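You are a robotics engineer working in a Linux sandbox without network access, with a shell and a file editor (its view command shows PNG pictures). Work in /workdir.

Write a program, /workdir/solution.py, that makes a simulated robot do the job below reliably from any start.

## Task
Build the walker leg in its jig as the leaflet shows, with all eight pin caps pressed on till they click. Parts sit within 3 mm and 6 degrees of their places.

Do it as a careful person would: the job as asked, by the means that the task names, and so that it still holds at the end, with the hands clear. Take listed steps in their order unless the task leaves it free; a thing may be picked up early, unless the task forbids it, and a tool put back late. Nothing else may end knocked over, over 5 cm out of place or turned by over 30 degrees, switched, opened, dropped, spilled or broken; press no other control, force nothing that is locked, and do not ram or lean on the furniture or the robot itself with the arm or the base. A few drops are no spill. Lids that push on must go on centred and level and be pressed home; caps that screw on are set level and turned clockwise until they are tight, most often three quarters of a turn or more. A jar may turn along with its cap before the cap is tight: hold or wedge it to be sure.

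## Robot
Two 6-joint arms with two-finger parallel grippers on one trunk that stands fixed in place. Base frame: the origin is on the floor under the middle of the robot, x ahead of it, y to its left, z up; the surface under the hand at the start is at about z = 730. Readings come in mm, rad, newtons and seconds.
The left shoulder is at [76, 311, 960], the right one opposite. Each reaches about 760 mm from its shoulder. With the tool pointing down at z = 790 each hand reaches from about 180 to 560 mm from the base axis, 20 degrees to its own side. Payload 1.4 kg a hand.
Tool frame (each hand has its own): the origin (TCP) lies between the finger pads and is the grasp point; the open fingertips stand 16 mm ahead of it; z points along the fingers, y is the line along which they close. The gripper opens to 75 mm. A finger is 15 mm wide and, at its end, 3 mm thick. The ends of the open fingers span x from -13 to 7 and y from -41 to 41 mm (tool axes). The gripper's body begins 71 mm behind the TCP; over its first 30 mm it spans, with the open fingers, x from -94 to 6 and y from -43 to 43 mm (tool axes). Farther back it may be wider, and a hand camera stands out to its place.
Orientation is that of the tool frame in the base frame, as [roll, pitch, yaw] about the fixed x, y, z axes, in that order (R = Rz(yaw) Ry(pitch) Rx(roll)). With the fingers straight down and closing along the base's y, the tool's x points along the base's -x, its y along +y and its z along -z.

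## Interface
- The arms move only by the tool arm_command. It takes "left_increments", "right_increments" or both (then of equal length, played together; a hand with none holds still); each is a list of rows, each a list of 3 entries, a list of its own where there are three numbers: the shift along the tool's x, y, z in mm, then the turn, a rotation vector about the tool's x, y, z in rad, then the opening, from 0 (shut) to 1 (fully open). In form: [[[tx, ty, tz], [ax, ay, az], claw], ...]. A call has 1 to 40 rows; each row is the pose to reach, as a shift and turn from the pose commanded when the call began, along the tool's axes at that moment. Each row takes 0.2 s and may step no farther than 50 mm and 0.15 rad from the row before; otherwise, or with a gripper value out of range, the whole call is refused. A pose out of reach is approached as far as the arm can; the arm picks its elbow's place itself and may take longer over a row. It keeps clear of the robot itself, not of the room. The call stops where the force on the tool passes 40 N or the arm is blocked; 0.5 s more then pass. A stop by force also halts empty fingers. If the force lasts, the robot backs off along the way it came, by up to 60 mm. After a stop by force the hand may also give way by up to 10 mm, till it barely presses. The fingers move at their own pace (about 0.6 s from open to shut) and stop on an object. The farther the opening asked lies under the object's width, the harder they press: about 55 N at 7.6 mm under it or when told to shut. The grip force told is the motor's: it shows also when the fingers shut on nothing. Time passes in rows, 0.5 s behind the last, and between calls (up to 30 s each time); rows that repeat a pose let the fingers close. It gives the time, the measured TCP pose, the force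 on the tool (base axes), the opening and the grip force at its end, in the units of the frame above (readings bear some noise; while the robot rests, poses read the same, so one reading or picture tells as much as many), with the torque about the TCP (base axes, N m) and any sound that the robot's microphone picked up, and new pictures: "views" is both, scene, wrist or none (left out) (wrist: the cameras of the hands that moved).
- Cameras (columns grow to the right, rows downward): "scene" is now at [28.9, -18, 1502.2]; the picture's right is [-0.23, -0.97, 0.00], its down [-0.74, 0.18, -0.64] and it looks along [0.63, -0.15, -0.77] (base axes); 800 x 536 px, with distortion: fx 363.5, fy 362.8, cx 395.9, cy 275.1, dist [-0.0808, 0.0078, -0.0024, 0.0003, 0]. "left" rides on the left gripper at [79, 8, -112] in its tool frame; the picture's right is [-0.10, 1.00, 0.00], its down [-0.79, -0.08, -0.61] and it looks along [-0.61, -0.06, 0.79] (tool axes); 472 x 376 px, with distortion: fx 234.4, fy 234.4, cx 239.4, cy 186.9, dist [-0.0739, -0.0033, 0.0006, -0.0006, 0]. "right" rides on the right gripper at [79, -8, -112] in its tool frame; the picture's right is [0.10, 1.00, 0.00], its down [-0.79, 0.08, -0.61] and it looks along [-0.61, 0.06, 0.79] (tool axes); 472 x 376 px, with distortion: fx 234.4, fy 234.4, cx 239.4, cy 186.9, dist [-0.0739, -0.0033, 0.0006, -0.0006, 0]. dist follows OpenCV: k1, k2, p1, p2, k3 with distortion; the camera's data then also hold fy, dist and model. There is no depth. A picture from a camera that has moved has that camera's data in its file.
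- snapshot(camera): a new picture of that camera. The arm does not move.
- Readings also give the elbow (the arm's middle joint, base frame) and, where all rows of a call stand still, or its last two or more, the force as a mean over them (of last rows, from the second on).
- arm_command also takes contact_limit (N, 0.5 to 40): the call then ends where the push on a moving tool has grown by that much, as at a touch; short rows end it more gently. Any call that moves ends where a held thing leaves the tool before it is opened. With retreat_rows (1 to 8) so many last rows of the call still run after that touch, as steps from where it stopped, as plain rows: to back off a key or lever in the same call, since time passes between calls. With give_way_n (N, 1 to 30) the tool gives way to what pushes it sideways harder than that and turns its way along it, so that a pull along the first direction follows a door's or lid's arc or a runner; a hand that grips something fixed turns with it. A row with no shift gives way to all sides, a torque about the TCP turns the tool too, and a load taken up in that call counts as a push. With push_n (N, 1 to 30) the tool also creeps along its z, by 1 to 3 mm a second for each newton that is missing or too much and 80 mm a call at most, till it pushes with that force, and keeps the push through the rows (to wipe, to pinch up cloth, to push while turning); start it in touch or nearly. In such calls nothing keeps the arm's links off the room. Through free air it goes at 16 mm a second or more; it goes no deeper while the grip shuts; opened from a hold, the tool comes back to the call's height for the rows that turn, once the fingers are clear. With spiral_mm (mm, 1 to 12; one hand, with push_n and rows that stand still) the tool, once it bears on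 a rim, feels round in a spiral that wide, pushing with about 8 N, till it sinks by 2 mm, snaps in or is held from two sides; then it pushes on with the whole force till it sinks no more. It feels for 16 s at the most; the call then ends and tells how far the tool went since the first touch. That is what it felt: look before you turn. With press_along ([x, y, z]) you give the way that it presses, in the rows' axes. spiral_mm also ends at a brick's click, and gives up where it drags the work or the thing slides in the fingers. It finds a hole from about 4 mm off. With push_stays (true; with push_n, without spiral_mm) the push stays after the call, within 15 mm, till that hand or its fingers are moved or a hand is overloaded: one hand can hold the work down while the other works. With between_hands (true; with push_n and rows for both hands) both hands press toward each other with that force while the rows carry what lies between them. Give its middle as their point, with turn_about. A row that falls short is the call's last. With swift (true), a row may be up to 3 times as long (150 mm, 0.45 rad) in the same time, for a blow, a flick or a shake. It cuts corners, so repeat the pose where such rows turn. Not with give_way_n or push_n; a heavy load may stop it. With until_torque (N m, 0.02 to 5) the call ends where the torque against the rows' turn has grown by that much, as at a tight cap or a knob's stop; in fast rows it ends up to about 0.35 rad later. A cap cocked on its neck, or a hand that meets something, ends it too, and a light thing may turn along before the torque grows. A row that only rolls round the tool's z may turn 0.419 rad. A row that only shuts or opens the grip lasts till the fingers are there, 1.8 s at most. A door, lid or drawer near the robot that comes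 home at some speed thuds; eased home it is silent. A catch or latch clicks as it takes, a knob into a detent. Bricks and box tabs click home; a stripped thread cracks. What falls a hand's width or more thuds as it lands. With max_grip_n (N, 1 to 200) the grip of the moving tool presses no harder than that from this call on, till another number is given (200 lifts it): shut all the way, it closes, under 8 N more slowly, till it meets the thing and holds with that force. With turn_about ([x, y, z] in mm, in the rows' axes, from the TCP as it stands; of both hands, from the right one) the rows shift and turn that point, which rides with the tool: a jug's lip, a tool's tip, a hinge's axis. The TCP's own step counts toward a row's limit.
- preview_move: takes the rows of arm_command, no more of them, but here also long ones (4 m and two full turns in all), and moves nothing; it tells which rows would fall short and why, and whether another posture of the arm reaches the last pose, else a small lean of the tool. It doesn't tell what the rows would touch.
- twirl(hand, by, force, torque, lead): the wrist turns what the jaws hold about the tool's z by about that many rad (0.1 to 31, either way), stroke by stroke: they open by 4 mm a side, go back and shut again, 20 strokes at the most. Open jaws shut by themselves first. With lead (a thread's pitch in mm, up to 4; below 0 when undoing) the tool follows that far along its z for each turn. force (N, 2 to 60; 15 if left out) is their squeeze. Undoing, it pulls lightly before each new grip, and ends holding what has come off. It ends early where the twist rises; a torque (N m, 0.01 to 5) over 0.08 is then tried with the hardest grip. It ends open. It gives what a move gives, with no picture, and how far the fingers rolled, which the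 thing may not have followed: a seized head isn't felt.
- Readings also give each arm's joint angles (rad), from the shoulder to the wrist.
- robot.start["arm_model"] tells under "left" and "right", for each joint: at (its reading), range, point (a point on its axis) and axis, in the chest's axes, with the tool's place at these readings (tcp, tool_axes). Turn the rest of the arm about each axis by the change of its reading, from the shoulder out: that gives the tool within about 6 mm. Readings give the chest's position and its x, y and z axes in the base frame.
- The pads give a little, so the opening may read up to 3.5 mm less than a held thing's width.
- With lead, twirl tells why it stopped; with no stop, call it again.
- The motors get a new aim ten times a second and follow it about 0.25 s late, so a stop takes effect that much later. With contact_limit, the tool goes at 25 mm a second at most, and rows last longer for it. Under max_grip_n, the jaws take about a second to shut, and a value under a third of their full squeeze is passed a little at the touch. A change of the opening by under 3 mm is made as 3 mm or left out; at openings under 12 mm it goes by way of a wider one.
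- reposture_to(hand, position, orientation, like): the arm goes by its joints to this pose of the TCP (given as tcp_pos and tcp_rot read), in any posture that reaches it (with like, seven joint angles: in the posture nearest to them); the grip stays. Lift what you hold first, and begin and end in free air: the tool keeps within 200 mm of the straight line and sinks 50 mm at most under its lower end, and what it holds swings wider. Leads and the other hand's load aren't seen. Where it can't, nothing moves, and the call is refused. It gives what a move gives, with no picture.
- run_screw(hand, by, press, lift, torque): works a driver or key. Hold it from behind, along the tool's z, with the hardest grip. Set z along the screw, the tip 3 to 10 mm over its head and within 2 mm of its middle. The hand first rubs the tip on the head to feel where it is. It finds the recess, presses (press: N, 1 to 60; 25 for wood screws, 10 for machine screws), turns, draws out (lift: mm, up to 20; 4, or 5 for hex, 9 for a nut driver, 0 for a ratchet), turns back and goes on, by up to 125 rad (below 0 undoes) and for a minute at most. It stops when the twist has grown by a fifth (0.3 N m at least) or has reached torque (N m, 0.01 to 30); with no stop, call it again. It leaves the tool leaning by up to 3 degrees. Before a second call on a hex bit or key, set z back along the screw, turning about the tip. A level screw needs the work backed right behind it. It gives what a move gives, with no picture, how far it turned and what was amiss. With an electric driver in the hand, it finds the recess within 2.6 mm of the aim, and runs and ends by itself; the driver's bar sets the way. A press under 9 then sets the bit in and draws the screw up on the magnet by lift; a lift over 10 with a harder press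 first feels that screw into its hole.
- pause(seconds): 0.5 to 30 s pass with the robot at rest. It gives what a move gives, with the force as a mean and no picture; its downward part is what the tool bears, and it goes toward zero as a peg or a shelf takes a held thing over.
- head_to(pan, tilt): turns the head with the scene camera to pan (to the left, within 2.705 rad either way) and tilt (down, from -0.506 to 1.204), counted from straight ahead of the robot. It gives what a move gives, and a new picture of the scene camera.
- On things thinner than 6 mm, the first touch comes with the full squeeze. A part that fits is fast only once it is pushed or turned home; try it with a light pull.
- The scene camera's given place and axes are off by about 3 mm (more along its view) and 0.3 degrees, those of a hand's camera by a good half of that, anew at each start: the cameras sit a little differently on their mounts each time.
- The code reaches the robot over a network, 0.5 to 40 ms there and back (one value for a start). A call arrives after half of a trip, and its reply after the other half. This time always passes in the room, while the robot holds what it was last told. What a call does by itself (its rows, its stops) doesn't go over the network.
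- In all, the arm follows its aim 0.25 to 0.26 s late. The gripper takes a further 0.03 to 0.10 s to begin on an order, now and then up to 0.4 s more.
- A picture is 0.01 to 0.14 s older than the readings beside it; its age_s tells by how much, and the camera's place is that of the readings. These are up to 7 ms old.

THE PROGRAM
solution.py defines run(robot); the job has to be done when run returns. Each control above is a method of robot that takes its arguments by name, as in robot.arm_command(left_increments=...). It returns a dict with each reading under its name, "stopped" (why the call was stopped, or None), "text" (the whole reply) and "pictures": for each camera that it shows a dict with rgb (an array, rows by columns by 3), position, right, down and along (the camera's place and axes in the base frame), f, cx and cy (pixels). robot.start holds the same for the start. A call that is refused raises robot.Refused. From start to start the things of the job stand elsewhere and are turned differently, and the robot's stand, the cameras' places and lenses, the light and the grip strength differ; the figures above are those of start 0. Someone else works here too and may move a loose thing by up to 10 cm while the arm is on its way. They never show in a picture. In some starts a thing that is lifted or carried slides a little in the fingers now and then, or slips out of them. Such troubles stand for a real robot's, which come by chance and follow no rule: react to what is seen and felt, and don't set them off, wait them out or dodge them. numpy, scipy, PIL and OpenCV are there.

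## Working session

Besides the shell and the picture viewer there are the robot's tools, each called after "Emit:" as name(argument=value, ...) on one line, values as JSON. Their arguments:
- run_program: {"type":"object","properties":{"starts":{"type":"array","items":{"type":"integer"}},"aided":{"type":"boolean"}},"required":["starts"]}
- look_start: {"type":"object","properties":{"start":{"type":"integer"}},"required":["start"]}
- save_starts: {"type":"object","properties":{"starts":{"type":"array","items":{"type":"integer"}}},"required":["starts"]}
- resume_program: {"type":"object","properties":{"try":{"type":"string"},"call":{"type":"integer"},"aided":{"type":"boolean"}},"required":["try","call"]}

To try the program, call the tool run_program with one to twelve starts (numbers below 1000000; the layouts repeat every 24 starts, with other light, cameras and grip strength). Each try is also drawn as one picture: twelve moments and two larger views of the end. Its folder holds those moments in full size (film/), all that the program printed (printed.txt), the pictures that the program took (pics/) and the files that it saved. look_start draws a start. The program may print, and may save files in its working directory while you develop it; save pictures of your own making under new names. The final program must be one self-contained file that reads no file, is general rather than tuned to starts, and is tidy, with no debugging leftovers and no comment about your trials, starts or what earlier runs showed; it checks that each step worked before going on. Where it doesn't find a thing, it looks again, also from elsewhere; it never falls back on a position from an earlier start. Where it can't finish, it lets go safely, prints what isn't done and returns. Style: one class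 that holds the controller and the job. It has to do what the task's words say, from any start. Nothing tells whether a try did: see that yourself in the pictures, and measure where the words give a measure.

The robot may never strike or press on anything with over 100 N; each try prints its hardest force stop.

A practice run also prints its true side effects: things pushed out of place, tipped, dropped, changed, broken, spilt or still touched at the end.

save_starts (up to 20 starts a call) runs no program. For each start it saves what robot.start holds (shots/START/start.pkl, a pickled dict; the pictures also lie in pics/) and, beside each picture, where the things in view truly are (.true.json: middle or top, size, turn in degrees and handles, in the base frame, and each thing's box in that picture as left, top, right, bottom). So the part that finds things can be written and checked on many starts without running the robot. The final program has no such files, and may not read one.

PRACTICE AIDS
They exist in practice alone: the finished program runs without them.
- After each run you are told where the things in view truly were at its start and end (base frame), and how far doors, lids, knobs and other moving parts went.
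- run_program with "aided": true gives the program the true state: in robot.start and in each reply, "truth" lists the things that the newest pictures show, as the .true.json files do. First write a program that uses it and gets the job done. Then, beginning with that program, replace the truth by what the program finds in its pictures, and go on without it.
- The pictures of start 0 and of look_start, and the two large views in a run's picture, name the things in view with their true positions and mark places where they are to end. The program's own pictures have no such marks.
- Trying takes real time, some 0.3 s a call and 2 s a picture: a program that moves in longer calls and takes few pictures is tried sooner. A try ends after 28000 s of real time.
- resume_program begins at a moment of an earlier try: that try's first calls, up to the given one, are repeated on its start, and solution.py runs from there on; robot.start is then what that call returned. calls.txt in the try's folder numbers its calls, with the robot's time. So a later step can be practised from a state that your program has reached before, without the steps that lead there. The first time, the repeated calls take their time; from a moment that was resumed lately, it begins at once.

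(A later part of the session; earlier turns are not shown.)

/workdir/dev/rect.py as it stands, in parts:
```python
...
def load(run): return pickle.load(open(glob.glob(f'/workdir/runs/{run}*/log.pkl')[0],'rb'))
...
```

View /tmp/m.png

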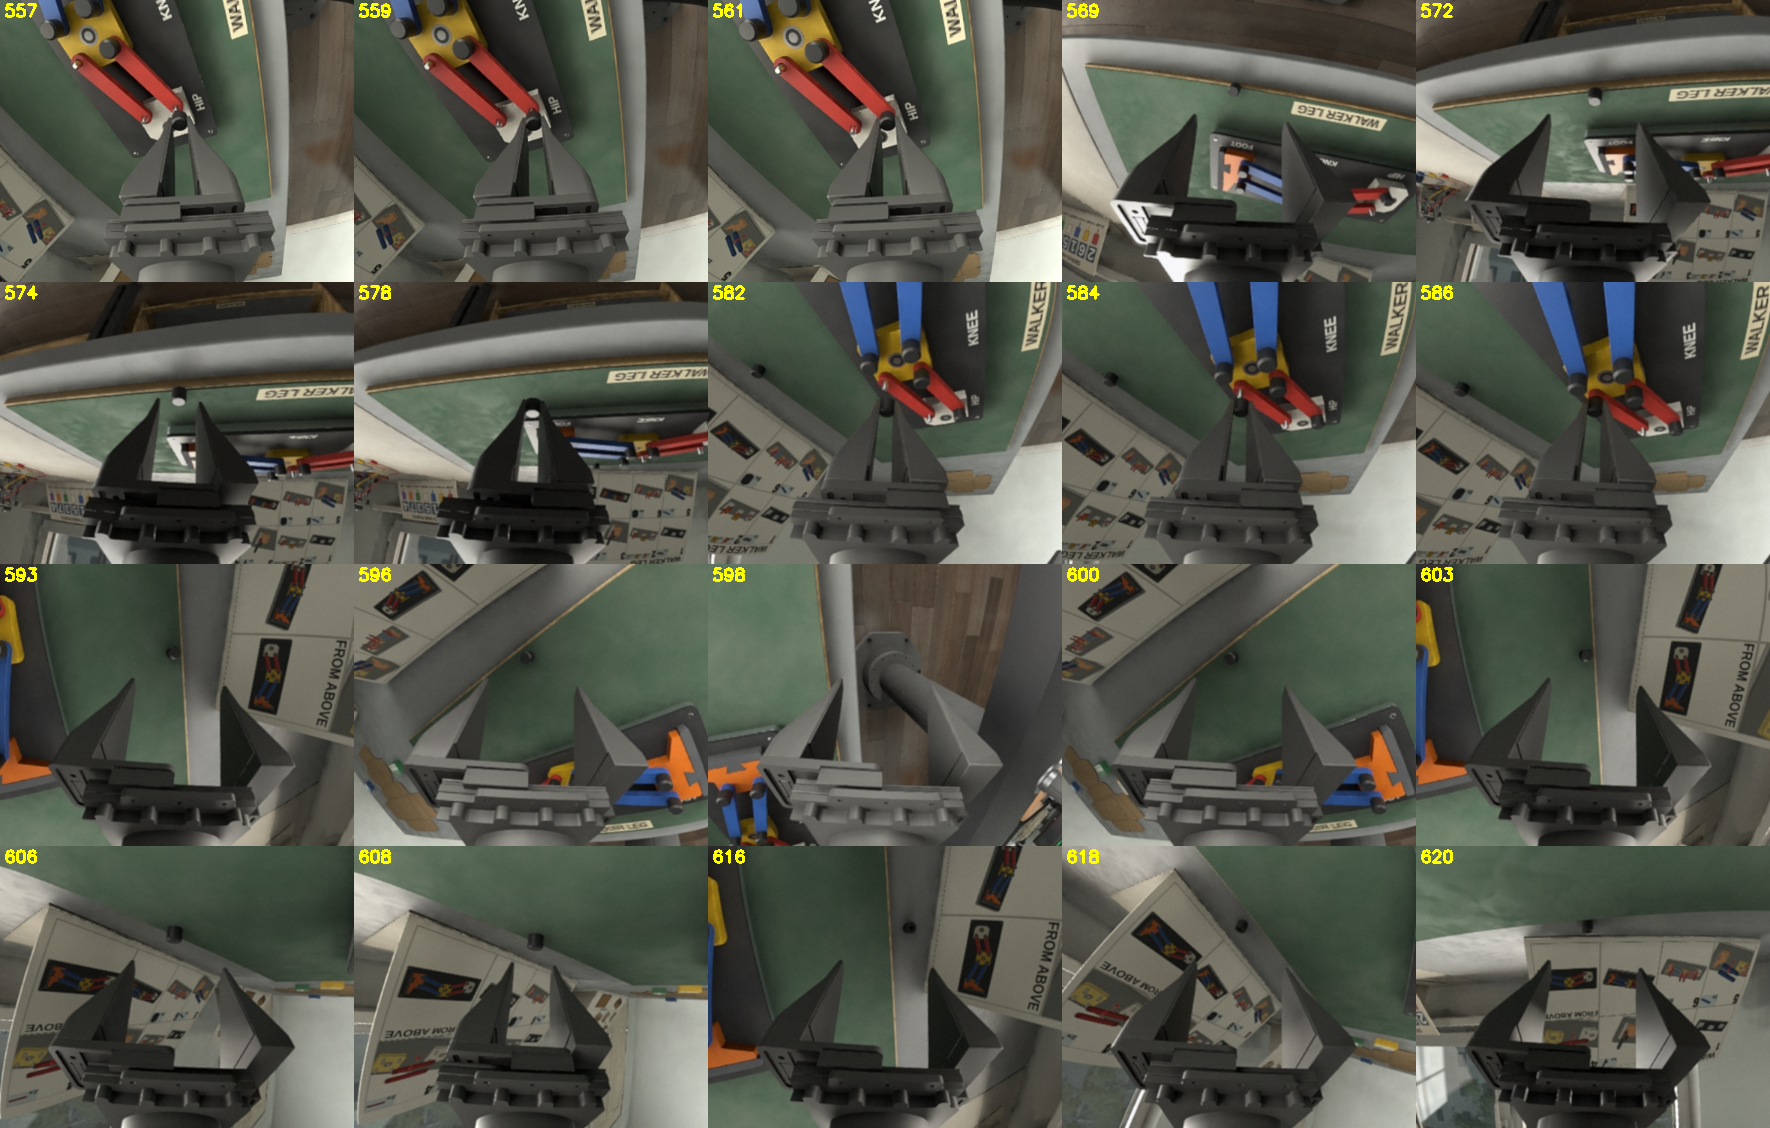

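```bash
cd /workdir/runs/045_start430346/pics; for i in 593 596 598 600 603 606 608 616; do python3 -c "
import json,numpy as np;d=json.load(open('${i}_right.json'));print($i,np.round(d['position']),np.round(d['along'],2),np.round(d['down'],2))"; done; cd /workdir; cat src/40_plan.py
```

```text
593 [606. -61. 931.] [ 0.34 -0.33 -0.88] [-0.15 -0.94  0.29]
596 [ 656. -144.  938.] [-0.15  0.45 -0.88] [-0.83  0.43  0.36]
598 [ 396. -298.  946.] [-0.41  0.4  -0.82] [0.14 0.92 0.38]
600 [ 655. -147.  937.] [-0.15  0.45 -0.88] [-0.83  0.43  0.36]
603 [605. -58. 936.] [ 0.35 -0.33 -0.88] [-0.15 -0.94  0.29]
606 [ 573. -168.  805.] [ 0.69  0.71 -0.13] [0.03 0.15 0.99]
608 [ 578. -171.  800.] [ 0.69  0.71 -0.14] [0.03 0.16 0.99]
616 [608. -60. 926.] [ 0.34 -0.33 -0.88] [-0.15 -0.94  0.29]


# ---------------------------------------------------------------- how the parts can be held and laid down

PAD = np.array([1.0, 0.0, 11.0])


def inside(body, T, points, margin):
    """For each pose in the body's frame, whether a point moved by it lies more than the margin deep in the body."""
    hit = np.zeros(len(T), bool)
    for corners in body.corners:
        plan, bottom, top = np.zeros((480, 480), np.uint8), corners[0, 2], corners[-1, 2]
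        fill(plan, corners[:len(corners) // 2, :2] * 4 + 240)
        plan = (cv2.erode if margin > 0 else cv2.dilate)(plan, disc(round(4 * abs(margin))))
        for k in batches(np.arange(len(T)), 2000):
            p = apply(T[k], points)
            level = (p[..., 2] > bottom + margin) & (p[..., 2] < top - margin)
            hit[k] |= ((at(plan, p[..., :2] * 4 + 240) > 0) & level).any(1)
    return hit


def pinches(body, centre, skew, axis, low, high, penalty=0.0):
    """Tool poses in a part's frame, with widths and costs, that pinch the box from low to high along an axis.

    The fingers are turned out of square with the box by the rotation vector skew.
    """
    low, high, a = np.array(low, float), np.array(high, float), np.eye(3)[axis]
    width, middle, half = (high - low) @ a, (low + high) / 2, (high - low) / 2 * (1 - a)
    face = middle + grid(*[np.linspace(-h, h, int(min(2 * h, 30)) + 1) for h in half])
    whole = np.prod(2 * np.delete(half, axis))
    steps = [np.linspace(-h, h, 7) * min(0.9, 28 / h) if h > 9.5
             else 1.5 * (h > 0) * np.arange(-int(h / 1.5 + 1.4), h / 1.5 + 1.4) for h in half]
    base = np.c_[np.cross(a, np.roll(a, 1)), a, np.roll(a, 1)]
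    R = np.vstack([about(axis, np.arange(48) * np.pi / 24) @ base @ about(2, flip) @ rot(skew) for flip in (0, np.pi)])
    grasps, costs = [], []
    for spot in middle + grid(*map(np.unique, steps)):
        G = pose(spot - R @ PAD, R)
        x, _, z = np.moveaxis([apply(inv(G), face + side * width * a) for side in (-0.5, 0.5)], -1, 0)
        touch = ((z < 16) & (z > -12) & (x < 7) & (x > -4.5 - 0.85 * (16 - z))).all(0)
        share = touch.mean(1) * whole / min(150, 0.75 * whole)
        lever = touch @ face / np.maximum(touch.sum(1), 1)[:, None] - centre
        enough = share > (0.13 if skew.any() else 0.25)
        grasps.append(G[enough])
        costs.append((4 * np.maximum(1 - share, 0) ** 2 + (norm(np.cross(lever, a)) / 16) ** 2)[enough])
    G, width = np.vstack(grasps), width + 12 * norm(skew)
    hits, grazes = (inside(body, G, fingers(width + play, along(FINGER[:5], 3)), margin)
                    for play, margin in ((1, 0.25), (11, -2.5)))
    costs = np.concatenate(costs) + penalty + 3 * grazes + 25 * skew @ skew
    return G[~hits], np.full((~hits).sum(), width), costs[~hits]


def all_pinches(body, centre, boxes, skews=np.zeros((1, 3))):
    return [np.concatenate(a) for a in zip(*[pinches(body, centre, skew, *box) for box in boxes for skew in skews])]


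def swung(grasps, widths, costs, angle):
    """Grasps of a link that stand askew to its length; it swings into line as the fingers close."""
    spots, by_edges = apply(grasps, [PAD])[:, 0], np.abs(grasps[:, 1:2, 1:2]) > 0.7
    R = np.where(by_edges, about(2, angle), about(1, angle))
    return pose(spots, R) @ pose(-spots) @ grasps, widths + 18 * abs(angle), costs + 15 * abs(angle)


def makeshifts(kind):
    """Grasps that are good only for moving a part: on a pin or another narrow place, square to it or not."""
    if kind.makeshifts is None:
        pins = [(axis, (x - 3, y - 3, 17), (x + 3, y + 3, 30))
                for x, y in PINS.get(kind.name, [])[:2] for axis in (0, 1)]
        skews = np.vstack([np.zeros(3)] + [size * about(1, np.arange(8) * np.pi / 4) @ X for size in (0.2, 0.4, 0.6)])
        every = all_pinches(kind.body, kind.centre, pins or kind.boxes, skews)
        if kind.name in ('thigh', 'shin'):
            square = [a[every[2] < 4] for a in every]
            every = [np.concatenate(a) for a in zip(every, swung(*square, -0.28), swung(*square, 0.28))]
        kind.makeshifts = [a[::len(kind.symmetries) // 12 + 1] for a in every]
    return kind.makeshifts


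def resting(body, R):
    """The pose of a body turned by R with its lowest point on the ground and its middle over the origin."""
    p = body.hull @ R.T
    return pose(-np.r_[(p.min(0) + p.max(0))[:2] / 2, p[:, 2].min()], R)


def kind_of(name, centre, boxes, symmetries=(np.eye(3),), lays=(np.eye(3),), sides=(), topples=()):
    """All that is known of a kind of part.

    boxes: where it can be pinched; lays: the attitudes it may be put down in; sides: others that it may be found in;
    topples: further leans, from each of which it falls into the nearest of the lays.
    """
    body, centre = SHAPES[name], np.array(centre, float)
    grasps, widths, costs = all_pinches(body, centre, boxes)
    falls = [(resting(body, R), resting(body, max(lays, key=lambda lay: lay[2] @ R[2])), 2.0 + 3 * np.arccos(R[2, 2]))
             for R in topples]
    return Record(name=name, body=body, centre=centre, boxes=boxes,
                  grasps=grasps, widths=widths, costs=costs, makeshifts=None,
                  radius=norm(body.hull[:, :2]).max(), rests=[resting(body, R) for R in (*lays, *sides)],
                  symmetries=np.array([pose(centre, R) @ pose(-centre) for R in symmetries]),
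                  lays=[(resting(body, R), resting(body, R), 12.0 * (R[2, 2] < 0.5)) for R in lays] + falls)


def catalogue():
    """The kinds of part, by name."""
    quarter, half, upright = np.pi / 2, np.pi, np.eye(3)
    block = dict(lays=[upright] + [about(axis, a) for axis in (0, 1) for a in (-quarter, quarter)],
                 sides=[about(0, half)],
                 topples=[about(axis, a) for axis in (0, 1) for a in (-0.5, -0.25, 0.25, 0.5)])
    kinds = [
        kind_of('hip', (0.5, 0, 8), [(0, (-24.5, -17, 0), (24.5, 17, 16)), (1, (-15, -27, 0), (24, 27, 16))], **block),
        kind_of('knee', (0, 0, 8), [(0, (-26, -20, 0), (26, 20, 16)), (1, (-20, -27, 0), (20, 27, 16))],
                (upright, about(2, half)), **block),
        kind_of('foot', (0, -8, 8), [(0, (-20, -36, 0), (20, -20, 16), 0.3), (0, (-20, -5, 0), (20, 11, 16)),
                                     (1, (-17, -39.5, 0), (1, 14.5, 16))], **block),
        kind_of('sole', (3, -3, 8), [(0, (-9, -22, 0), (9, -4, 16)), (0, (0.4, -2, 0), (9, 38, 16), 0.5),
                                     (1, (-9, -23, 0), (-2, -3, 16), 2), (2, (0.4, -36, 0), (9, 36, 16), 1)],
                lays=(upright, about(1, quarter)), sides=(about(0, half), about(0, -0.21) @ about(1, -quarter)),
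                topples=[about(1, a) for a in (-0.8, -0.4, 0.35, 1.85, 2.1)] + [about(0, a) for a in (-0.25, 0.25)]),
        kind_of('cap', (0, 0, 6), [(1, (-3, -7, 1.5), (3, 7, 12)), (2, (-5, -5, 0), (5, 5, 12), 2)],
                about(2, np.arange(24) * half / 12),
                lays=(upright, about(1, quarter)), topples=[about(axis, a) for axis in (0, 1) for a in (-0.3, 0.3)])]
    for name in ('thigh', 'shin'):
        kinds.append(kind_of(name, (0, 0, 4), [(1, (-36, -7, 0), (36, 7, 8)), (2, (-30, -7, 0), (30, 7, 8), 1)],
                             [upright] + [about(axis, half) for axis in range(3)], sides=(about(0, quarter),),
                             topples=[about(0, a) for a in (-0.85, -0.4, 0.4, 0.85)]
                             + [about(1, a) for a in (-0.25, 0.25)]))
    return {kind.name: kind for kind in kinds}


# ---------------------------------------------------------------- room for the hand

def relief_pixels(points):
    return points[..., :2] + [0, 750]


def relief_of(patches):
    """Maps of the height of what stands on the table, from (outline, height) patches, with wider and wider margins."""
    heights = np.full((1500, 950), TABLE, np.float32)
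    for ring, height in sorted(patches, key=lambda patch: patch[1]):
        fill(heights, relief_pixels(ring), float(height))
    return Record(sharp=cv2.dilate(heights, disc(1)), near=cv2.dilate(heights, disc(4)),
                  blunt=cv2.dilate(heights, np.ones((19, 19), np.uint8)))


def patches_of(body, T):
    """A body's footprints with their heights."""
    if T[2, 2] > 0.995:
        return [(p, p[:, 2].max()) for p in (apply(T, c[len(c) // 2:]) for c in body.corners)]
    return [(convex(p[:, :2]), p[:, 2].max()) for p in (apply(T, c) for c in body.corners)]


def headroom(heights, points):
    """The least height of the points over the ground."""
    ground = at(heights, relief_pixels(points)) if np.ndim(heights) else heights
    return (points[..., 2] - ground).min(-1)


def finger_points(T, width, outline):
    """Points of the fingers' outline for tool poses and openings."""
    sides = np.repeat([-0.5, 0.5], 2 * len(outline))[:, None]
    return apply(T, fingers(0, outline)) + sides * (np.minimum(width, OPEN)[..., None] * T[..., :3, 1])[..., None, :]


def hand_room(relief, T, width):
    """Height of the fingertips, and of the rest of the hand, over what lies below them."""
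    return (headroom(relief.sharp, finger_points(T, width, FINGER_END)),
            np.minimum(headroom(relief.blunt, finger_points(T, width, FINGER_ROOT)),
                       headroom(relief.blunt, apply(T, HAND_BODY))))


def cramped(relief, T, width):
    """Whether fingertips that are a few mm out of place could land on something."""
    return headroom(relief.near, finger_points(T, width, FINGER_END)) < -1


FLAT = Record(sharp=0.0, near=0.0, blunt=0.0)
TIGHT_PLAY, AMPLE_PLAY = 11.0, 18.0  # by how much more than a part's width the fingers open


def room_cost(relief, T, width, slack=0.0, press=0.0):
    """Cost of the closeness of a hand to the things around while it opens from a width.

    slack is room that is granted, and press is how far the arm may yield where the open fingertips touch.
    """
    opened = np.add(hand_room(relief, T, width + TIGHT_PLAY), press)
    tips, body = np.minimum(hand_room(relief, T, width), opened) + slack
    cost = (np.maximum(2.5 - tips, 0) / 1.5) ** 2 + (np.maximum(14 - body, 0) / 7) ** 2
    cost += sum(cramped(relief, shifted(T, slack * Z), width + play) for play in (TIGHT_PLAY, AMPLE_PLAY))
    return np.where((tips > 0.5) & (body > 3.5), cost, np.inf)


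def posture_cost(side, error, T, rise, care=1.0):
    """Cost of the postures that tool poses call for, there and so much higher; infinite where there is none."""
    cost = np.full(T.shape[:-2], np.inf)
    down = T[..., 2, 2] < -0.5
    T = T[down]
    q, above = joints_for(side, T, error, TYPICAL_LOAD), joints_for(side, shifted(T, rise * Z), error, TYPICAL_LOAD)
    margin = np.minimum(reach_margin(q), reach_margin(above) + 0.02)
    trunk = np.min([trunk_gap(shifted(T, share * rise * Z)) for share in (0, 0.5, 1)], 0)
    price = (care * (2.5 * np.arccos(np.minimum(-T[:, 2, 2], 1)) ** 2 + (np.maximum(1.1 - q[:, 2], 0) / 0.5) ** 2)
             + (np.maximum(0.2 - margin, 0) / 0.12) ** 2 + (np.maximum(35 - trunk, 0) / 20) ** 2
             + (np.maximum(q[:, 2] - 2.55, 0) / 0.2) ** 2)
    price += (stretch(q) + stretch(above)) / 8
    cost[down] = np.where((margin > 0.035) & (trunk > -5), price, np.inf)
    return cost


TYPICAL_LOAD = np.array([0, 1.05, 0.45, 0.03, 0, 0])
REGRASP_COST = 6.0
DRAG_FORCE = 3.0
DRAG_SPOTS = {name: np.outer((0, -16, 16, -32, 32), axis) for name, axis in (('thigh', X), ('shin', X), ('sole', Y))}
DRAG_SPOTS['cap'] = np.zeros((1, 3))  # from a part's centre
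STEEPEST_FIT = 0.7  # a hand that leans more than this is a poor judge of a seat, and the part turns in its fingers


def cheapest_of_each_turn(grasps, costs):
    """The numbers of the cheapest grasps, no two of which have the same orientation."""
    order = np.argsort(costs)[:np.isfinite(costs).sum()]
    turns = np.round(grasps[order, :3, 1:3].reshape(-1, 6), 3) + 0.0
    return order[np.sort(np.unique(turns, axis=0, return_index=True)[1])][:40]


def seats_of_leg():
    """Each part's seat in the jig's frame, in the leaflet's order."""
    seats = [(name, pose((*SEATS[name], POCKET_FLOOR))) for name in ('hip', 'knee', 'foot', 'sole')]
    pins = np.vstack([np.add(PINS[name], SEATS[name]) for name in ('hip', 'knee', 'foot')])
    for name, i in (('thigh', 0), ('thigh', 1), ('shin', 4), ('shin', 5)):
        dx, dy = pins[i + 2] - pins[i]
        seats.append((name, pose((*(pins[i] + pins[i + 2]) / 2, BLOCK_TOP), about(2, np.arctan2(dy, dx)))))
    seats += [('cap', pose((*pin, LINK_TOP))) for pin in pins]
    return [Record(name=name, T=T, place=None, aimed=None, unsure=False, tried=[]) for name, T in seats]
```

```bash
cd /workdir; cat src/60_arms.py
```

```text
# ---------------------------------------------------------------- the controller and the job

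PATIENCE = 20  # setbacks that are put up with on the way to one more filled seat


class Setback(Exception):
    """A step did not work out; the part has to be looked for again."""


class LegBuilder:
    """Controls both arms and does the job."""

    def __init__(self, robot):
        self.robot = robot
        self.arms = [Record(name=name, side=side, error=ERROR_MEAN.copy(), doubt=np.diag(ERROR_SPREAD ** 2), q=None,
                            lag=0.0, trail=np.zeros(6), claw=1.0, held=None, calibrated=False, parked=False)
                     for name, side in (('left', 1), ('right', -1))]
        self.gains = {camera: white_balance(picture['rgb']) for camera, picture in robot.start['pictures'].items()}
        self.heard = ''
        self.note(robot.start)
        for arm in self.arms:
            arm.aim = arm.q
            arm.mount = inv(forward(arm.side, arm.q)) @ make_view(robot.start['pictures'][arm.name]).T
        self.kinds, self.seats = catalogue(), seats_of_leg()
        self.jig, self.jig_doubt = None, np.zeros(3)
        self.board = self.rough_board = None
        self.bare = np.zeros(CELLS.shape[:2], bool)  # where the board was seen to be empty
        self.loose, self.leads = [], []  # parts that were made out, and places where there may be one
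        self.shunned = []  # tool poses at which a step failed
        self.regrasps = 0  # parts laid down since a seat was filled
        self.upset = set()  # kinds of which a part may lie any way up
        self.busy, self.unheard = None, 0  # the arm at work; caps that sit on their pins but gave no click
        self.audits = {4, 8, 16}  # the numbers of filled seats at which all of them are looked over
        self.patience = PATIENCE

    # ------------------------------------------------------------ readings

    def note(self, reply):
        """Takes in the readings of a reply."""
        for arm in self.arms:
            turn = Rotation.from_euler('xyz', reply[arm.name + '_tcp_rot']).as_matrix()
            read = pose(reply[arm.name + '_tcp_pos'], turn)
            q = inverse(arm.side, read)
            moved = np.zeros(6) if arm.q is None else q - arm.q
            arm.lag = np.clip(arm.lag - moved[0], -SHOULDER_PLAY, SHOULDER_PLAY)
            keep = np.ones(30)
            keep[REST] = np.exp(-norm(moved) / 0.5)
            arm.error *= keep
            arm.doubt = arm.doubt * np.outer(keep, keep) + np.diag((1 - keep ** 2) * ERROR_SPREAD ** 2)
            arm.q, arm.load, arm.width = q, gravity(arm.side, q), reply[arm.name + '_gripper_width']
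        self.heard += str(reply.get('heard') or '')
        return reply

    def tool(self, arm, error=None):
        """Where the tool truly is."""
        return true_tool(arm.side, arm.q + np.r_[arm.lag, np.zeros(5)], arm.error if error is None else error, arm.load)

    def camera(self, arm, error=None):
        """Where the hand's camera truly is."""
        error = arm.error if error is None else error
        return self.tool(arm, error) @ nudged(arm.mount, error[MOUNT])

    def grip(self, arm):
        """The held part's pose in the tool's frame."""
        return nudged(arm.mount, arm.error[MOUNT]) @ arm.held.seen

    def carried(self, arm):
        """Where the held part truly is."""
        return self.camera(arm) @ arm.held.seen

    # ------------------------------------------------------------ moving

    def joints(self, arm, T):
        """The joint readings that bring the tool truly to T."""
        load = gravity(arm.side, joints_for(arm.side, T, arm.error))
        return joints_for(arm.side, T, arm.error, load) - np.r_[arm.lag, np.zeros(5)]

    def steer(self, arm, T, force=np.zeros(3), point=None):
        """The joint aim that holds the tool at T while it exerts a force at a point."""
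        q = self.joints(arm, T)
        aim = inverse(arm.side, nudged(forward(arm.side, q), arm.trail))
        return aim if point is None else aim + leverage(arm.side, q, point) @ force / STIFFNESS

    def play(self, arm, steps, pressing=False):
        """Moves through steps of (joint aim, least number of rows to get there); tells whether all were in reach."""
        aims, arm.parked = [arm.aim], False
        for goal, rows in steps:
            goal = np.clip(goal, LIMITS[0] + 0.004, LIMITS[1] - 0.004)
            joints = np.linspace(aims[-1], goal, 9)
            path = forward(arm.side, joints)
            strides = np.array([gap(A, B) for A, B in zip(path, path[1:])]) * 8
            need = max(norm(strides[:, :3]).max() / 42, norm(strides[:, 3:]).max() / 0.13,
                       np.abs(goal - aims[-1]).max() / 0.14, 8 * np.abs(np.diff(stretch(joints))).max())
            aims += list(np.linspace(aims[-1], goal, max(rows, int(need) + 1) + 1)[1:])
        aims = np.array(aims[1:])
        while len(aims):
            rows = inv(forward(arm.side, arm.aim)) @ forward(arm.side, aims[:40])
            turns = Rotation.from_matrix(rows[:, :3, :3]).as_rotvec()
            count = np.argmax(np.r_[norm(turns), 4] > 2.8)
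            increments = [[T[:3, 3].tolist(), turn.tolist(), float(arm.claw)] for T, turn in zip(rows[:count], turns)]
            reply = self.note(self.robot.arm_command(**{arm.name + '_increments': increments}, views='none'))
            if reply['stopped']:
                arm.aim = arm.q
                raise Setback(reply['stopped'])
            if short := re.search(r'out of reach.*?row (\d+)', reply['text']):
                self.log('OUT OF REACH ' + reply['text'][short.start():][:150].replace('\n', ' | '))
                arm.aim = [arm.aim, *aims][int(short[1]) - 1] if pressing else arm.q
                return False
            arm.aim, aims = aims[count - 1], aims[count:]
        return True

    def move(self, arm, T, rows=1):
        arm.trail = np.zeros(6)
        self.play(arm, [(self.joints(arm, T), rows)])

    def lower(self, arm, T, height):
        """Comes down slowly to a height over T, and learns by how much the tool trails its aim."""
        goal = self.steer(arm, nudged(T, height * slant(arm.side, self.as_read(arm, T))))
        far = norm(gap(forward(arm.side, arm.aim), forward(arm.side, goal))[:3])
        brisk = [(goal + (arm.aim - goal) * 9 / far, int(far / 14))] if far > 14 else []
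        self.play(arm, brisk + [(goal, 3)])
        arm.trail = gap(forward(arm.side, arm.q), forward(arm.side, arm.aim))

    def hover(self, arm, T, height):
        """Travels to over T and comes down to a height."""
        self.travel(arm, nudged(T, (height + 17) * slant(arm.side, self.as_read(arm, T))))
        self.lower(arm, T, height)

    def lift(self, arm, height, rows=4):
        """Goes straight up, and a little toward the shoulder where the arm would be stretched."""
        tool = self.tool(arm)
        up = shifted(tool, height * unit(Z - tool[2, 1] * tool[:3, 1] * (arm.held is None)))
        goals = shifted(up, np.arange(20)[:, None] * unit((shoulder(arm.side) - tool[:3, 3]) * [1, 1, 0]))
        bent = joints_for(arm.side, goals, arm.error, arm.load)[:, 2] > min(arm.q[2], STRETCHED)
        self.move(arm, goals[bent.argmax() if bent.any() else -1], rows)

    def as_read(self, arm, T):
        """What the readings will be when the tool is truly at T."""
        return forward(arm.side, self.joints(arm, T))

    def set_opening(self, arm, width, rows=3):
        arm.claw = np.clip(width / OPEN, 0, 1)
        self.play(arm, [(arm.aim, rows)])

    def travel(self, arm, T):
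        """Goes up as far as need be, across and down to T."""
        def truly(q):
            return stand(arm.side, arm.error) @ forward(arm.side, q + arm.error[OFFSET] + arm.error[SAG] * arm.load)

        end, relief = self.joints(arm, T), self.relief(floor=BOARD + 24)
        q = np.linspace(arm.q, end, int(np.abs(end - arm.q).max() / 0.1) + 2)
        line, lift = truly(q), np.zeros((len(q), 3))
        load = apply(self.grip(arm), arm.held.kind.body.points[::4]) if arm.held else np.zeros((1, 3))
        least = min(20, *trunk_gap(line[[0, -1]]))
        for _ in range(4):
            poses = truly(q)
            room = np.min([*hand_room(relief, poses, arm.width), headroom(relief.blunt, apply(poses, load))], 0)
            want = np.c_[np.maximum(least - trunk_gap(poses), 0), np.zeros(len(q)), np.clip(28 - room, 0, 120)]
            if want.max() < 3:
                break
            lift += cv2.dilate(want, np.ones((5, 1), np.uint8))
            q = joints_for(arm.side, shifted(line, lift), arm.error, arm.load)
            q = np.clip(q, LIMITS[0] + 0.03, LIMITS[1] - 0.03)
        arm.trail = np.zeros(6)
        self.play(arm, [(aim, 1) for aim in (*q[int(lift[0, 2] == 0):], end)])
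        if norm(gap(forward(arm.side, arm.q), forward(arm.side, end))[:3]) > 30:
            arm.aim = arm.q
            raise Setback('the arm did not get there')

    def park(self, arm):
        """Takes a hand out to its side, clear of the work."""
        if not arm.parked:
            self.travel(arm, pose([250, 480 * arm.side, 980], tool_turn(0)))
            arm.parked = True
```

```bash
cd /workdir; cat src/10_geo.py | sed -n 95,234p; cat dev/lib.py | head -60; ls runs/043_start98; tail -30 runs/043_start98/dbg.txt | cut -c1-150
```

```text
OPEN = 75.0
STRETCHED = 0.8  # with its elbow bent less than this, an arm strays from its readings while it moves


def shoulder(side):
    return np.array([60, 300 * side, 960.0])


def chain(side, q):
    """The tool's pose for six joint angles, and a point on each joint's axis and that axis."""
    q = np.moveaxis(q, -1, 0)
    steps = (((0, 0, 0), 2, -side, q[0]), ((20, 0, 0), 1, 1, q[1]), ((0, 0, UPPER_ARM), 1, 1, q[2] - np.pi / 2),
             ((245, 0, 60), 1, 1, q[3]), ((74, 0, 0), 2, side, q[4] - np.pi / 2), ((0, 0, 0), 0, -side, q[5]))
    p, R, points, axes = shoulder(side), np.eye(3), [], []
    for offset, axis, sense, angle in steps:
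        p = p + R @ np.array(offset, float)
        R = R @ about(axis, sense * angle)
        points.append(p)
        axes.append(sense * R[..., axis])
    R = R @ about(1, np.pi / 2)
    return pose(p - R @ WRIST, R), points, axes


def forward(side, q):
    return chain(side, q)[0]


def inverse(side, T):
    """Joint angles for tool poses; where a pose is too far, those of the stretched arm."""
    w = T[..., :3, 3] + T[..., :3, :3] @ WRIST - shoulder(side)
    heading = np.arctan2(w[..., 1], w[..., 0])
    R = about(2, -heading) @ T[..., :3, :3]
    swing, dip = np.arcsin(np.clip(R[..., 1, 2], -1, 1)), np.arctan2(-R[..., 2, 2], R[..., 0, 2])
    x = np.swapaxes(about(1, dip) @ about(2, swing), -1, -2) @ R[..., :1]
    out, up = norm(w[..., :2]) - 20 - 74 * np.cos(dip), w[..., 2] + 74 * np.sin(dip)
    d = np.clip(np.hypot(out, up), 20, UPPER_ARM + FOREARM - 0.01)
    lift = np.arctan2(out, up) - np.arccos((UPPER_ARM ** 2 + d * d - FOREARM ** 2) / (2 * UPPER_ARM * d))
    bend = np.arccos((d * d - UPPER_ARM ** 2 - FOREARM ** 2) / (2 * UPPER_ARM * FOREARM)) + np.arctan2(60, 245)
    return np.stack([-side * heading, lift, bend, dip - lift - bend + np.pi / 2, np.pi / 2 + side * swing,
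                     -side * np.arctan2(x[..., 1, 0], -x[..., 2, 0])], -1)


def gravity(side, q):
    """Rough torque of the arm's weight on each joint, in tens of N m."""
    T, points, axes = chain(side, q)
    centres = [(points[j] + points[j + 1]) / 2 for j in (1, 2, 3)] + [points[4] + 75 * T[:3, 2]]
    loads = list(zip(centres, (13.7, 9.8, 4.4, 9.8), (1, 2, 3, 5)))
    return np.array([sum(w * (a[1] * (c - p)[0] - a[0] * (c - p)[1]) for c, w, last in loads if j <= last)
                     for j, (p, a) in enumerate(zip(points, axes))]) / 1e4


def leverage(side, q, point):
    """The joints' torques, in N m, for each newton that the tool exerts at a point."""
    _, points, axes = chain(side, q)
    return np.cross(axes, point - np.array(points)) / 1000


def reach_margin(q):
    """How far the joint nearest to its limit is from it."""
    return np.minimum(q - LIMITS[0], LIMITS[1] - q).min(-1)


def stretch(q):
    """A measure of how far an arm is stretched, of which a row may change one unit."""
    return (np.maximum(STRETCHED + 0.1 - q[..., 2], 0) / 0.1) ** 2


def slant(side, T):
    """A nudge for each mm of height over T that keeps all joints turning one way, so their friction stays the same."""
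    ways = np.c_[np.tile(unit(Z - T[2, 1] * T[:3, 1]), (27, 1)), 1.2e-3 * grid(*[(-1, 0, 1)] * 3)]
    near, far = (inverse(side, np.array([nudged(T, height * way) for way in ways])) for height in (10, 45))
    steady = (np.abs(near - inverse(side, T)) / STICTION).min(1)
    return ways[(steady + 20 * np.minimum(reach_margin(far) - 0.12, 0)).argmax()]


def tool_turn(heading, pitch=0.0, roll=0.0):
    """Fingers down, the camera on the side opposite the heading; pitch leans the fingers toward the heading."""
    return about(2, heading) @ about(1, -np.asarray(pitch)) @ about(0, roll) @ np.diag([-1.0, 1.0, -1.0])


def trunk_gap(T):
    """Rough room between the hand and the bar that carries the arms."""
    p = apply(T, [(0, 0, 0), (87, 0, -121), (-44, 0, -110), (-94, 0, -70), WRIST])
    return (np.hypot(np.maximum(p[..., 0] - 150, 0), p[..., 2] - 850) - [63, 35, 89, 66, 60]).min(-1)


def trunk_hides(eye, point):
    """Whether that bar may stand between a camera and a point."""
    share = np.clip((eye[..., 2] - 876) / (eye[..., 2] - point[..., 2]), 0, 1)
    return eye[..., 0] + share * (point - eye)[..., 0] < 166


# What is estimated of each arm: joint offsets, joint sag under weight, the stand, the camera's mount,
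# and a rest of error at the tool that holds only near the present posture.
OFFSET, SAG, STAND, MOUNT, REST = slice(0, 6), slice(6, 12), slice(12, 18), slice(18, 24), slice(24, 30)
ERROR_MEAN = np.r_[np.zeros(6), np.radians([0, 0.4, 0.7, 2, 4, 0]), np.zeros(18)]
ERROR_SPREAD = np.r_[np.radians([1.5, 1.5, 1.5, 3, 3, 3, 1e-3, 0.3, 0.4, 1.2, 2, 1e-3]), 7, 7, 5, np.radians([0.7] * 3),
                     [1.3] * 3, np.radians([0.2] * 3), [0.45] * 3, np.radians([0.12] * 3)]


def stand(side, error):
    """The motion that takes an arm's nominal base to its true one."""
    return nudged(pose(shoulder(side)), error[STAND]) @ pose(-shoulder(side))


def true_tool(side, q, error, load):
    """Where the tool truly stands at these joint readings."""
    return nudged(stand(side, error) @ forward(side, q + error[OFFSET] + error[SAG] * load), error[REST])


def joints_for(side, T, error, load=0.0):
    """The joint readings at which the tool truly stands at T."""
    T = pose(T[..., :3, 3] - error[REST][:3], rot(-error[REST][3:]) @ T[..., :3, :3])
    return inverse(side, inv(stand(side, error)) @ T) - error[OFFSET] - error[SAG] * load


# A finger's outline in the tool's x and z, and how thick it is along z.
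FINGER = np.array([(7, -71), (7, 16), (-4.5, 16), (-27, -11), (-53, -35), (-75, -48), (-92, -53), (-94, -71)], float)


def thickness(z):
    return np.interp(z, [-71, -60, -9, 6, 16], [28, 27, 6.5, 3.3, 2])


def along(line, step):
    """Points along a polyline, at most a step apart."""
    return np.vstack([np.linspace(a, b, int(norm(b - a) / step) + 2) for a, b in zip(line, line[1:])])


def fingers(width, outline):
    """Points on both faces of both fingers, in the tool's frame, at an opening."""
    x, z = outline.T
    return np.vstack([np.c_[x, side * (width / 2 + share * thickness(z)), z] for side in (-1, 1) for share in (0, 1)])


FINGER_END = along(np.array([(7, -20), (7, 16), (-4.5, 16), (-27, -11)]), 4)
FINGER_ROOT = np.vstack([along(np.array([(7, -35), (7, -71)]), 18), along(FINGER[3:], 18)[1:]])
HAND_BODY = np.vstack([grid([-94, -69, -44, -19, 6], [-48, -24, 0, 24, 48], [-71]),
                       grid([74], [-20, 0, 20], [-116]), grid([89], [-20, 0, 20], [-106]),
                       grid([101], [-20, 0, 20], [-122]), grid([30, 55], [0], [-116])])
import sys,pickle,time,glob;sys.path.insert(0,'/workdir/dev')
from rect import load
from eng import sheet
from plot import scatter
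exec(''.join(open(f).read() for f in sorted(glob.glob('/workdir/src/[0-9]*.py'))))
exec(open('/workdir/dev/harness.py').read())
def readT(r,h): return pose(r[h+'_tcp_pos'],Rotation.from_euler('xyz',r[h+'_tcp_rot']).as_matrix())
def state(d,i):
    b=LegBuilder.__new__(LegBuilder); b.__dict__.update(pickle.load(open(f'/workdir/runs/{d}/state{i}.pkl','rb'))); b.kinds=catalogue()
    for t in b.loose+[a.held for a in b.arms if a.held]: t.kind=b.kinds[t.kind.name]
    b.log=lambda *a:print(a[0]); return b
def picview(f,wb=True):
    import json
    j=json.load(open(f+'.json')); j['rgb']=cv2.imread(f+'.png')[...,::-1]
    import re; return make_view(j,white_balance(cv2.imread(re.sub(r'/\d+_(\w+)$',r'/000_\1',f)+'.png')[...,::-1]) if wb else 1.0)
def posed(f,jig,built,wb=True):
    v=picview(f,wb)
    if 'scene' in f: return v,1
    T=v.T@inv(pose((79,-8 if 'right' in f else 8,-112),np.array([[.1 if 'right' in f else -.1,1,0],[-.79,.08 if 'right' in f else -.08,-.61],[-.61,.06 if 'right' in f else -.06,.79]]).T)); mask_hand(v,T,75,4)
    starts=[slide(v,built,jig@pose(R=about(2,a)),40)[0] for a in np.radians([-6,-3,0,3,6])]
    fd=best_fit(fit(v,built,T,belief(15,.1),(9,9)+COARSE) for T in starts+[jig])
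    if fd.score>.3 and fd.count>40: v.T=jig@inv(fd.T)@v.T
    return v,fd.score*(fd.count>40)
calls.txt
dbg.txt
film
film.png
log.pkl
pics
printed.txt
solution.py
514 DONE cap 
516 stock cap [678. -75.] jig 0.54 n191 chi12: cap[677. -73.]0.54/0 cap[677. -73.]0.54/0 
516 PICK cap [677. -73.] right cost 11.6 lean 45 w 14 seat 
519   refind 0.52 [0.9 -3.9 -1.1|0.06 0.07 -0.20]
521   refind 0.49 [2.6 3.6 0.4|0.11 -0.04 -0.02]
522   at 18 [0.4 -0.4 -1.8|-0.28 0.34 -0.06]
525   grip 0.60 w 12.4 [-1.6 -0.7 -1.0|-0.02 -0.03 0.08]
525 SEAT [-89.   6.] cost 2.9 lean 45 
529   slid? 0.35 -> 0.37 [0.5 -0.0 0.5|-0.00 0.03 0.00]
529   hover 13 jig 0.51 n743 chi24 grip 0.35 [-3.2 2.8 14.5|-0.91 -0.31 -0.90]
531   slid? 0.31 -> 0.36 [-0.8 0.0 -0.8|0.03 0.10 -0.03]
531   hover 5 jig 0.45 n824 chi4 grip 0.31 [-3.6 2.2 1.0|-0.42 0.58 0.11]
533   slid? 0.39 -> 0.41 [0.3 -0.0 0.3|-0.00 0.02 -0.00]
533   pushed way 0 jig 0.46 n837 chi6 grip 0.39 [1.8 3.4 7.7|1.48 -0.29 0.53]
534 SETBACK the cap did not go in 
535 SEAT [-89.   6.] cost 2.9 lean 45 
539   hover 13 jig 0.55 n1167 chi8 grip 0.62 [-2.3 1.9 11.4|0.66 1.09 -0.03]
541   hover 5 jig 0.55 n1132 chi4 grip 0.64 [-0.2 1.5 6.8|0.56 0.16 0.13]
543   pushed way 0 jig 0.51 n1023 chi40 grip 0.69 [1.8 -2.6 0.9|-0.70 -0.50 -0.15]
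544   press 22 heard snap [-0.8 0.7 -0.1|-0.29 -0.41 0.00]
547 DONE cap 
549   judge hip 0.81 0.81 n61 jig 0.54 n1635 chi8 like 0.78/3664 [-0.2 0.1 0.3|0.32 0.15 -0.02]
549   judge knee 0.60 0.63 n73 jig 0.54 n1635 chi8 like 0.45/3401 [-0.7 -0.1 1.5|-0.35 0.58 0.32]
549   judge foot 0.78 0.78 n56 jig 0.54 n1635 chi8 like 0.38/1029 [-0.3 0.1 0.2|-0.05 -0.03 -0.22]
549   judge sole 0.47 0.33 0.33 n40 jig 0.54 n1635 chi8 like 0.00/0 [-0.9 -0.0 -0.2|-0.22 -0.27 0.36]
549   judge thigh 0.68 0.67 0.25 n123 jig 0.54 n1635 chi8 like 0.78/2366 [-0.1 -0.0 0.6|-1.06 0.17 -0.53]
549   judge thigh 0.72 0.72 0.30 n112 jig 0.54 n1635 chi8 like 0.79/1916 [0.3 0.0 -0.4|0.55 -0.95 0.12]
549   judge shin 0.68 0.68 0.38 n109 jig 0.54 n1635 chi8 like 0.72/1368 [0.6 -0.1 -0.5|0.20 -1.29 0.31]
549   judge shin 0.78 0.77 0.33 n122 jig 0.54 n1635 chi8 like 0.63/1494 [0.8 -0.2 -0.7|-0.66 -2.08 -0.14]
550 END filled 16 cpu 93 
```

```bash
cd /workdir; grep -n "def refind" -A22 src/45_survey.py; grep -n "^def fit" -A48 src/30_vision.py; grep -n "def belief" -A10 src/*.py; ls runs | sed 's/_.*//' | uniq -c | tail -22 | tr '\n' ' '; cat dev/harness.py
```

```text
242:def refind(view, thing, spread, others, least_colour=0.0):
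243-    """Fits a part that was seen before and may seem to lie off by about so many mm."""
244-    kind, cap = thing.kind, thing.name == 'cap'
245-    prior = belief((spread, spread, 1 if cap else 1.6), (0.012, 0.012, 0.02 * spread))
246-    swung = slide(view, [(kind.body, np.eye(4))], thing.T, int(3 * spread))[0]
247-    starts = thing.T, in_line(view, thing.T, kind.centre, apply(swung, [kind.centre])[0])
248-    return max((appraise(view, kind, T, prior, (), others, least_colour) for T in starts), key=lambda f: f.merit)
249-
250-
251-CAP_ATTITUDES = [np.eye(3)] + [about(2, yaw) @ about(1, np.pi / 2) for yaw in np.arange(12) * np.pi / 12]
252-
253-
254-def reversed_cap(view, T):
255-    """How much the end that the camera faces, with a dark hole or without, speaks for a cap being upside down."""
256-    facing = T[:3, 2] @ unit(view.T[:3, 3] - T[:3, 3])
257-    rings = [np.c_[circle(0, 0, r), np.full(24, 12.0 * (facing > 0))] for r in (1.5, 4.8)]
258-    middle, rim = (tints(at(view.rgb, project(view, apply(T, ring))))[:, 0].mean() for ring in rings)
259-    return (rim - middle - 0.08 - 0.1 * abs(T[2, 2])) * np.sign(facing) * (abs(facing) > 0.45)
260-
261-
262-def overlap(a, b):
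263-    """Whether two finds claim the same place."""
264-    return any(cv2.pointPolygonTest(convex(apply(one.T, one.kind.body.hull)[:, :2]), tuple(other.xy), True) > -3
164:def fit(view, bodies, T, prior, reaches=FINE, others=(), start=None):
165-    """Fits a rigid group of (shape, pose in the group) to the picture's edges, held to T by the prior.
166-
167-    Gives the pose, the share of its edges that were found there, their number and the information won.
168-    """
169-    expected, T = T, T if start is None else start
170-    for i, reach in enumerate(reaches):
171-        if i % 3 == 0:
172-            edges, back = seen_edges(view, [(body, T @ inner) for body, inner in bodies], others), inv(T)
173-        if len(edges) < 8:
174-            return Record(T=T, score=0.0, all_round=0.0, count=0.0, info=prior)
175-        points, pixels, normals, weights = trace(view, edges, T @ back)
176-        offset, strength = find_edges(view, pixels, normals, reach, edges[:, 7])
177-        G = np.stack([((project(view, points + 0.1 * axis) - pixels) * normals).sum(1) * 10 for axis in (X, Y, Z)], 1)
178-        J = np.c_[G, np.cross(points - T[:3, 3], G)]
179-        trust, step, pull = weights * strength ** 2 / (strength ** 2 + 150), np.zeros(6), prior @ gap(T, expected)
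180-        for _ in range(3):
181-            w = trust / (1 + ((offset - J @ step) / (0.25 * reach)) ** 2)
182-            info = J.T @ (J * w[:, None]) + prior
183-            step = np.linalg.solve(info, J.T @ (w * offset) + pull)
184-        T = nudged(T, step)
185-    hits = trust * np.exp(-0.5 * ((offset - J @ step) / 0.6) ** 2)
186-    outward = normals * np.sign((normals * (pixels - pixels.mean(0))).sum(1))[:, None]
187-    side = np.round(np.arctan2(outward[:, 1], outward[:, 0]) * 3 / np.pi).astype(int) % 6
188-    evenly = 1 / (np.bincount(side, weights)[side] + 4)
189-    return Record(T=T, score=hits.sum() / weights.sum(), all_round=hits @ evenly / (weights @ evenly),
190-                  count=weights.sum(), info=info)
191-
192-
193-def best_fit(fits):
194-    return max(fits, key=lambda found: found.score)
195-
196-
197-def slide(view, bodies, T, reach):
198-    """The pose, swung about the camera, whose edges best meet the picture's within so many pixels; and how well."""
199-    if view.maps is None:
200-        smooth = cv2.GaussianBlur(view.image, (0, 0), 0.8)
201-        gx, gy = cv2.Sobel(smooth, -1, 1, 0) / 8, cv2.Sobel(smooth, -1, 0, 1) / 8
202-        g = [norm(gx * np.cos(a) + gy * np.sin(a)) for a in np.arange(8) * np.pi / 8]
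203-        g = [np.maximum(g[i] - g[i - 4], 0) ** 2 for i in range(8)]
204-        maps = [cv2.GaussianBlur(np.float32(e / (e + 60) * view.free), (0, 0), 1.0) for e in g]
205-        view.maps = np.pad(maps, ((0, 0), (60, 60), (60, 60)))
206-    edges = seen_edges(view, [(body, T @ inner) for body, inner in bodies])
207-    if len(edges) < 8:
208-        return T, 0.0
209-    _, pixels, normals, weights = trace(view, edges, np.eye(4))
210-    bins = np.round(np.arctan2(normals[:, 1], normals[:, 0]) * 8 / np.pi).astype(int) % 8
211-    votes = sum(w * view.maps[b, v - reach:v + reach + 1, u - reach:u + reach + 1]
212-                for b, (u, v), w in zip(bins, pixels.round().astype(int) + 60, weights))
src/30_vision.py:155:def belief(shift, turn, axes=np.eye(3)):
src/30_vision.py-156-    """Information on a nudge, from its spreads along and about the given axes."""
src/30_vision.py-157-    A = np.kron(np.eye(2), axes)
src/30_vision.py-158-    return A @ np.diag(np.r_[np.broadcast_to(shift, 3), np.broadcast_to(turn, 3)] ** -2.0) @ A.T
src/30_vision.py-159-
src/30_vision.py-160-
src/30_vision.py-161-FINE, COARSE = (3, 2, 2, 1.5, 1.5), (8, 6, 5, 4, 3, 2, 2, 1.5, 1.5)
src/30_vision.py-162-
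src/30_vision.py-163-
src/30_vision.py-164-def fit(view, bodies, T, prior, reaches=FINE, others=(), start=None):
src/30_vision.py-165-    """Fits a rigid group of (shape, pose in the group) to the picture's edges, held to T by the prior.
     12 018       6 019      12 020       1 021       1 022       1 023       1 024      12 025       6 026       8 027      12 028      12 029       3 030       1 031       1 032       1 033      12 034      12 035       1 042      12 043      12 044      12 045 

import pickle, time, traceback, os
np.set_printoptions(suppress=True, precision=2, linewidth=170)
def show(d): return '[%.1f %.1f %.1f|%.2f %.2f %.2f]' % (*d[:3], *np.degrees(d[3:]))
LIMIT_CALLS = 900
class Logged:
    def __init__(s, robot): s.r = robot; s.start = robot.start; s.Refused = robot.Refused; s.log = [('start', {}, robot.start)]; s.views = {}
    def __getattr__(s, name):
        def f(**k):
            if len(s.log) > LIMIT_CALLS: raise TimeoutError('calls')
            r = getattr(s.r, name)(**k); s.log.append((name, k, r)); return r
        return f
    def save(s):
        for i, (n, k, r) in enumerate(s.log):
            if r.get('pictures'): s.log[i] = (n, k, dict(r, pictures={c: dict(p, rgb=cv2.imencode('.png', p['rgb'])[1]) for c, p in r['pictures'].items()}))
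        pickle.dump((s.log, s.views), open('log.pkl', 'wb'))
def truth(robot, name): 
    return [pose([*t['centre'][:2], t['foot_top_z'][0]], about(2, np.radians(t['yaw']))) for t in robot.start['truth'] if t['name'] == name]
def overlay(view, bodies, others=(), sc=3, name=None):
    im = cv2.resize((255 * (view.rgb[..., ::-1] / 255.) ** .7).astype(np.uint8), None, fx=sc, fy=sc, interpolation=cv2.INTER_CUBIC)
    for i, b in enumerate(bodies):
        e = seen_edges(view, [b], [o for o in bodies if o is not b])
        for x, y in (project(view, e[:, :3]) + .5) * sc - .5: cv2.circle(im, (int(x * 16), int(y * 16)), 12, (255, 0, 255), -1, cv2.LINE_AA, 4)
    if name: cv2.imwrite(name + '.jpg', im[:270 * sc])
    return im
NAME={'hip block':'hip','knee block':'knee','foot block':'foot','foot sole':'sole','thigh link':'thigh','shin link':'shin','pin cap':'cap'}
def _log(self, tag, d=None, view=None, arm=None, what='v'):
    n = len(self.robot.log) - 1
    if tag:
        with open('dbg.txt', 'a') as f: print(n, tag, '' if d is None else show(d), file=f)
    if view is not None:
        bodies = self.standing() + ([(arm.held.kind.body, self.carried(arm))] if arm and arm.held else []) + [(t.kind.body, t.T) for t in self.loose]
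        self.robot.views[n] = dict(T=view.T, free=np.packbits(view.free), what=what, bodies=[([k for k in SHAPES if SHAPES[k] is b][0], T) for b, T in bodies])
if 'LegBuilder' in globals(): LegBuilder.log = _log
```

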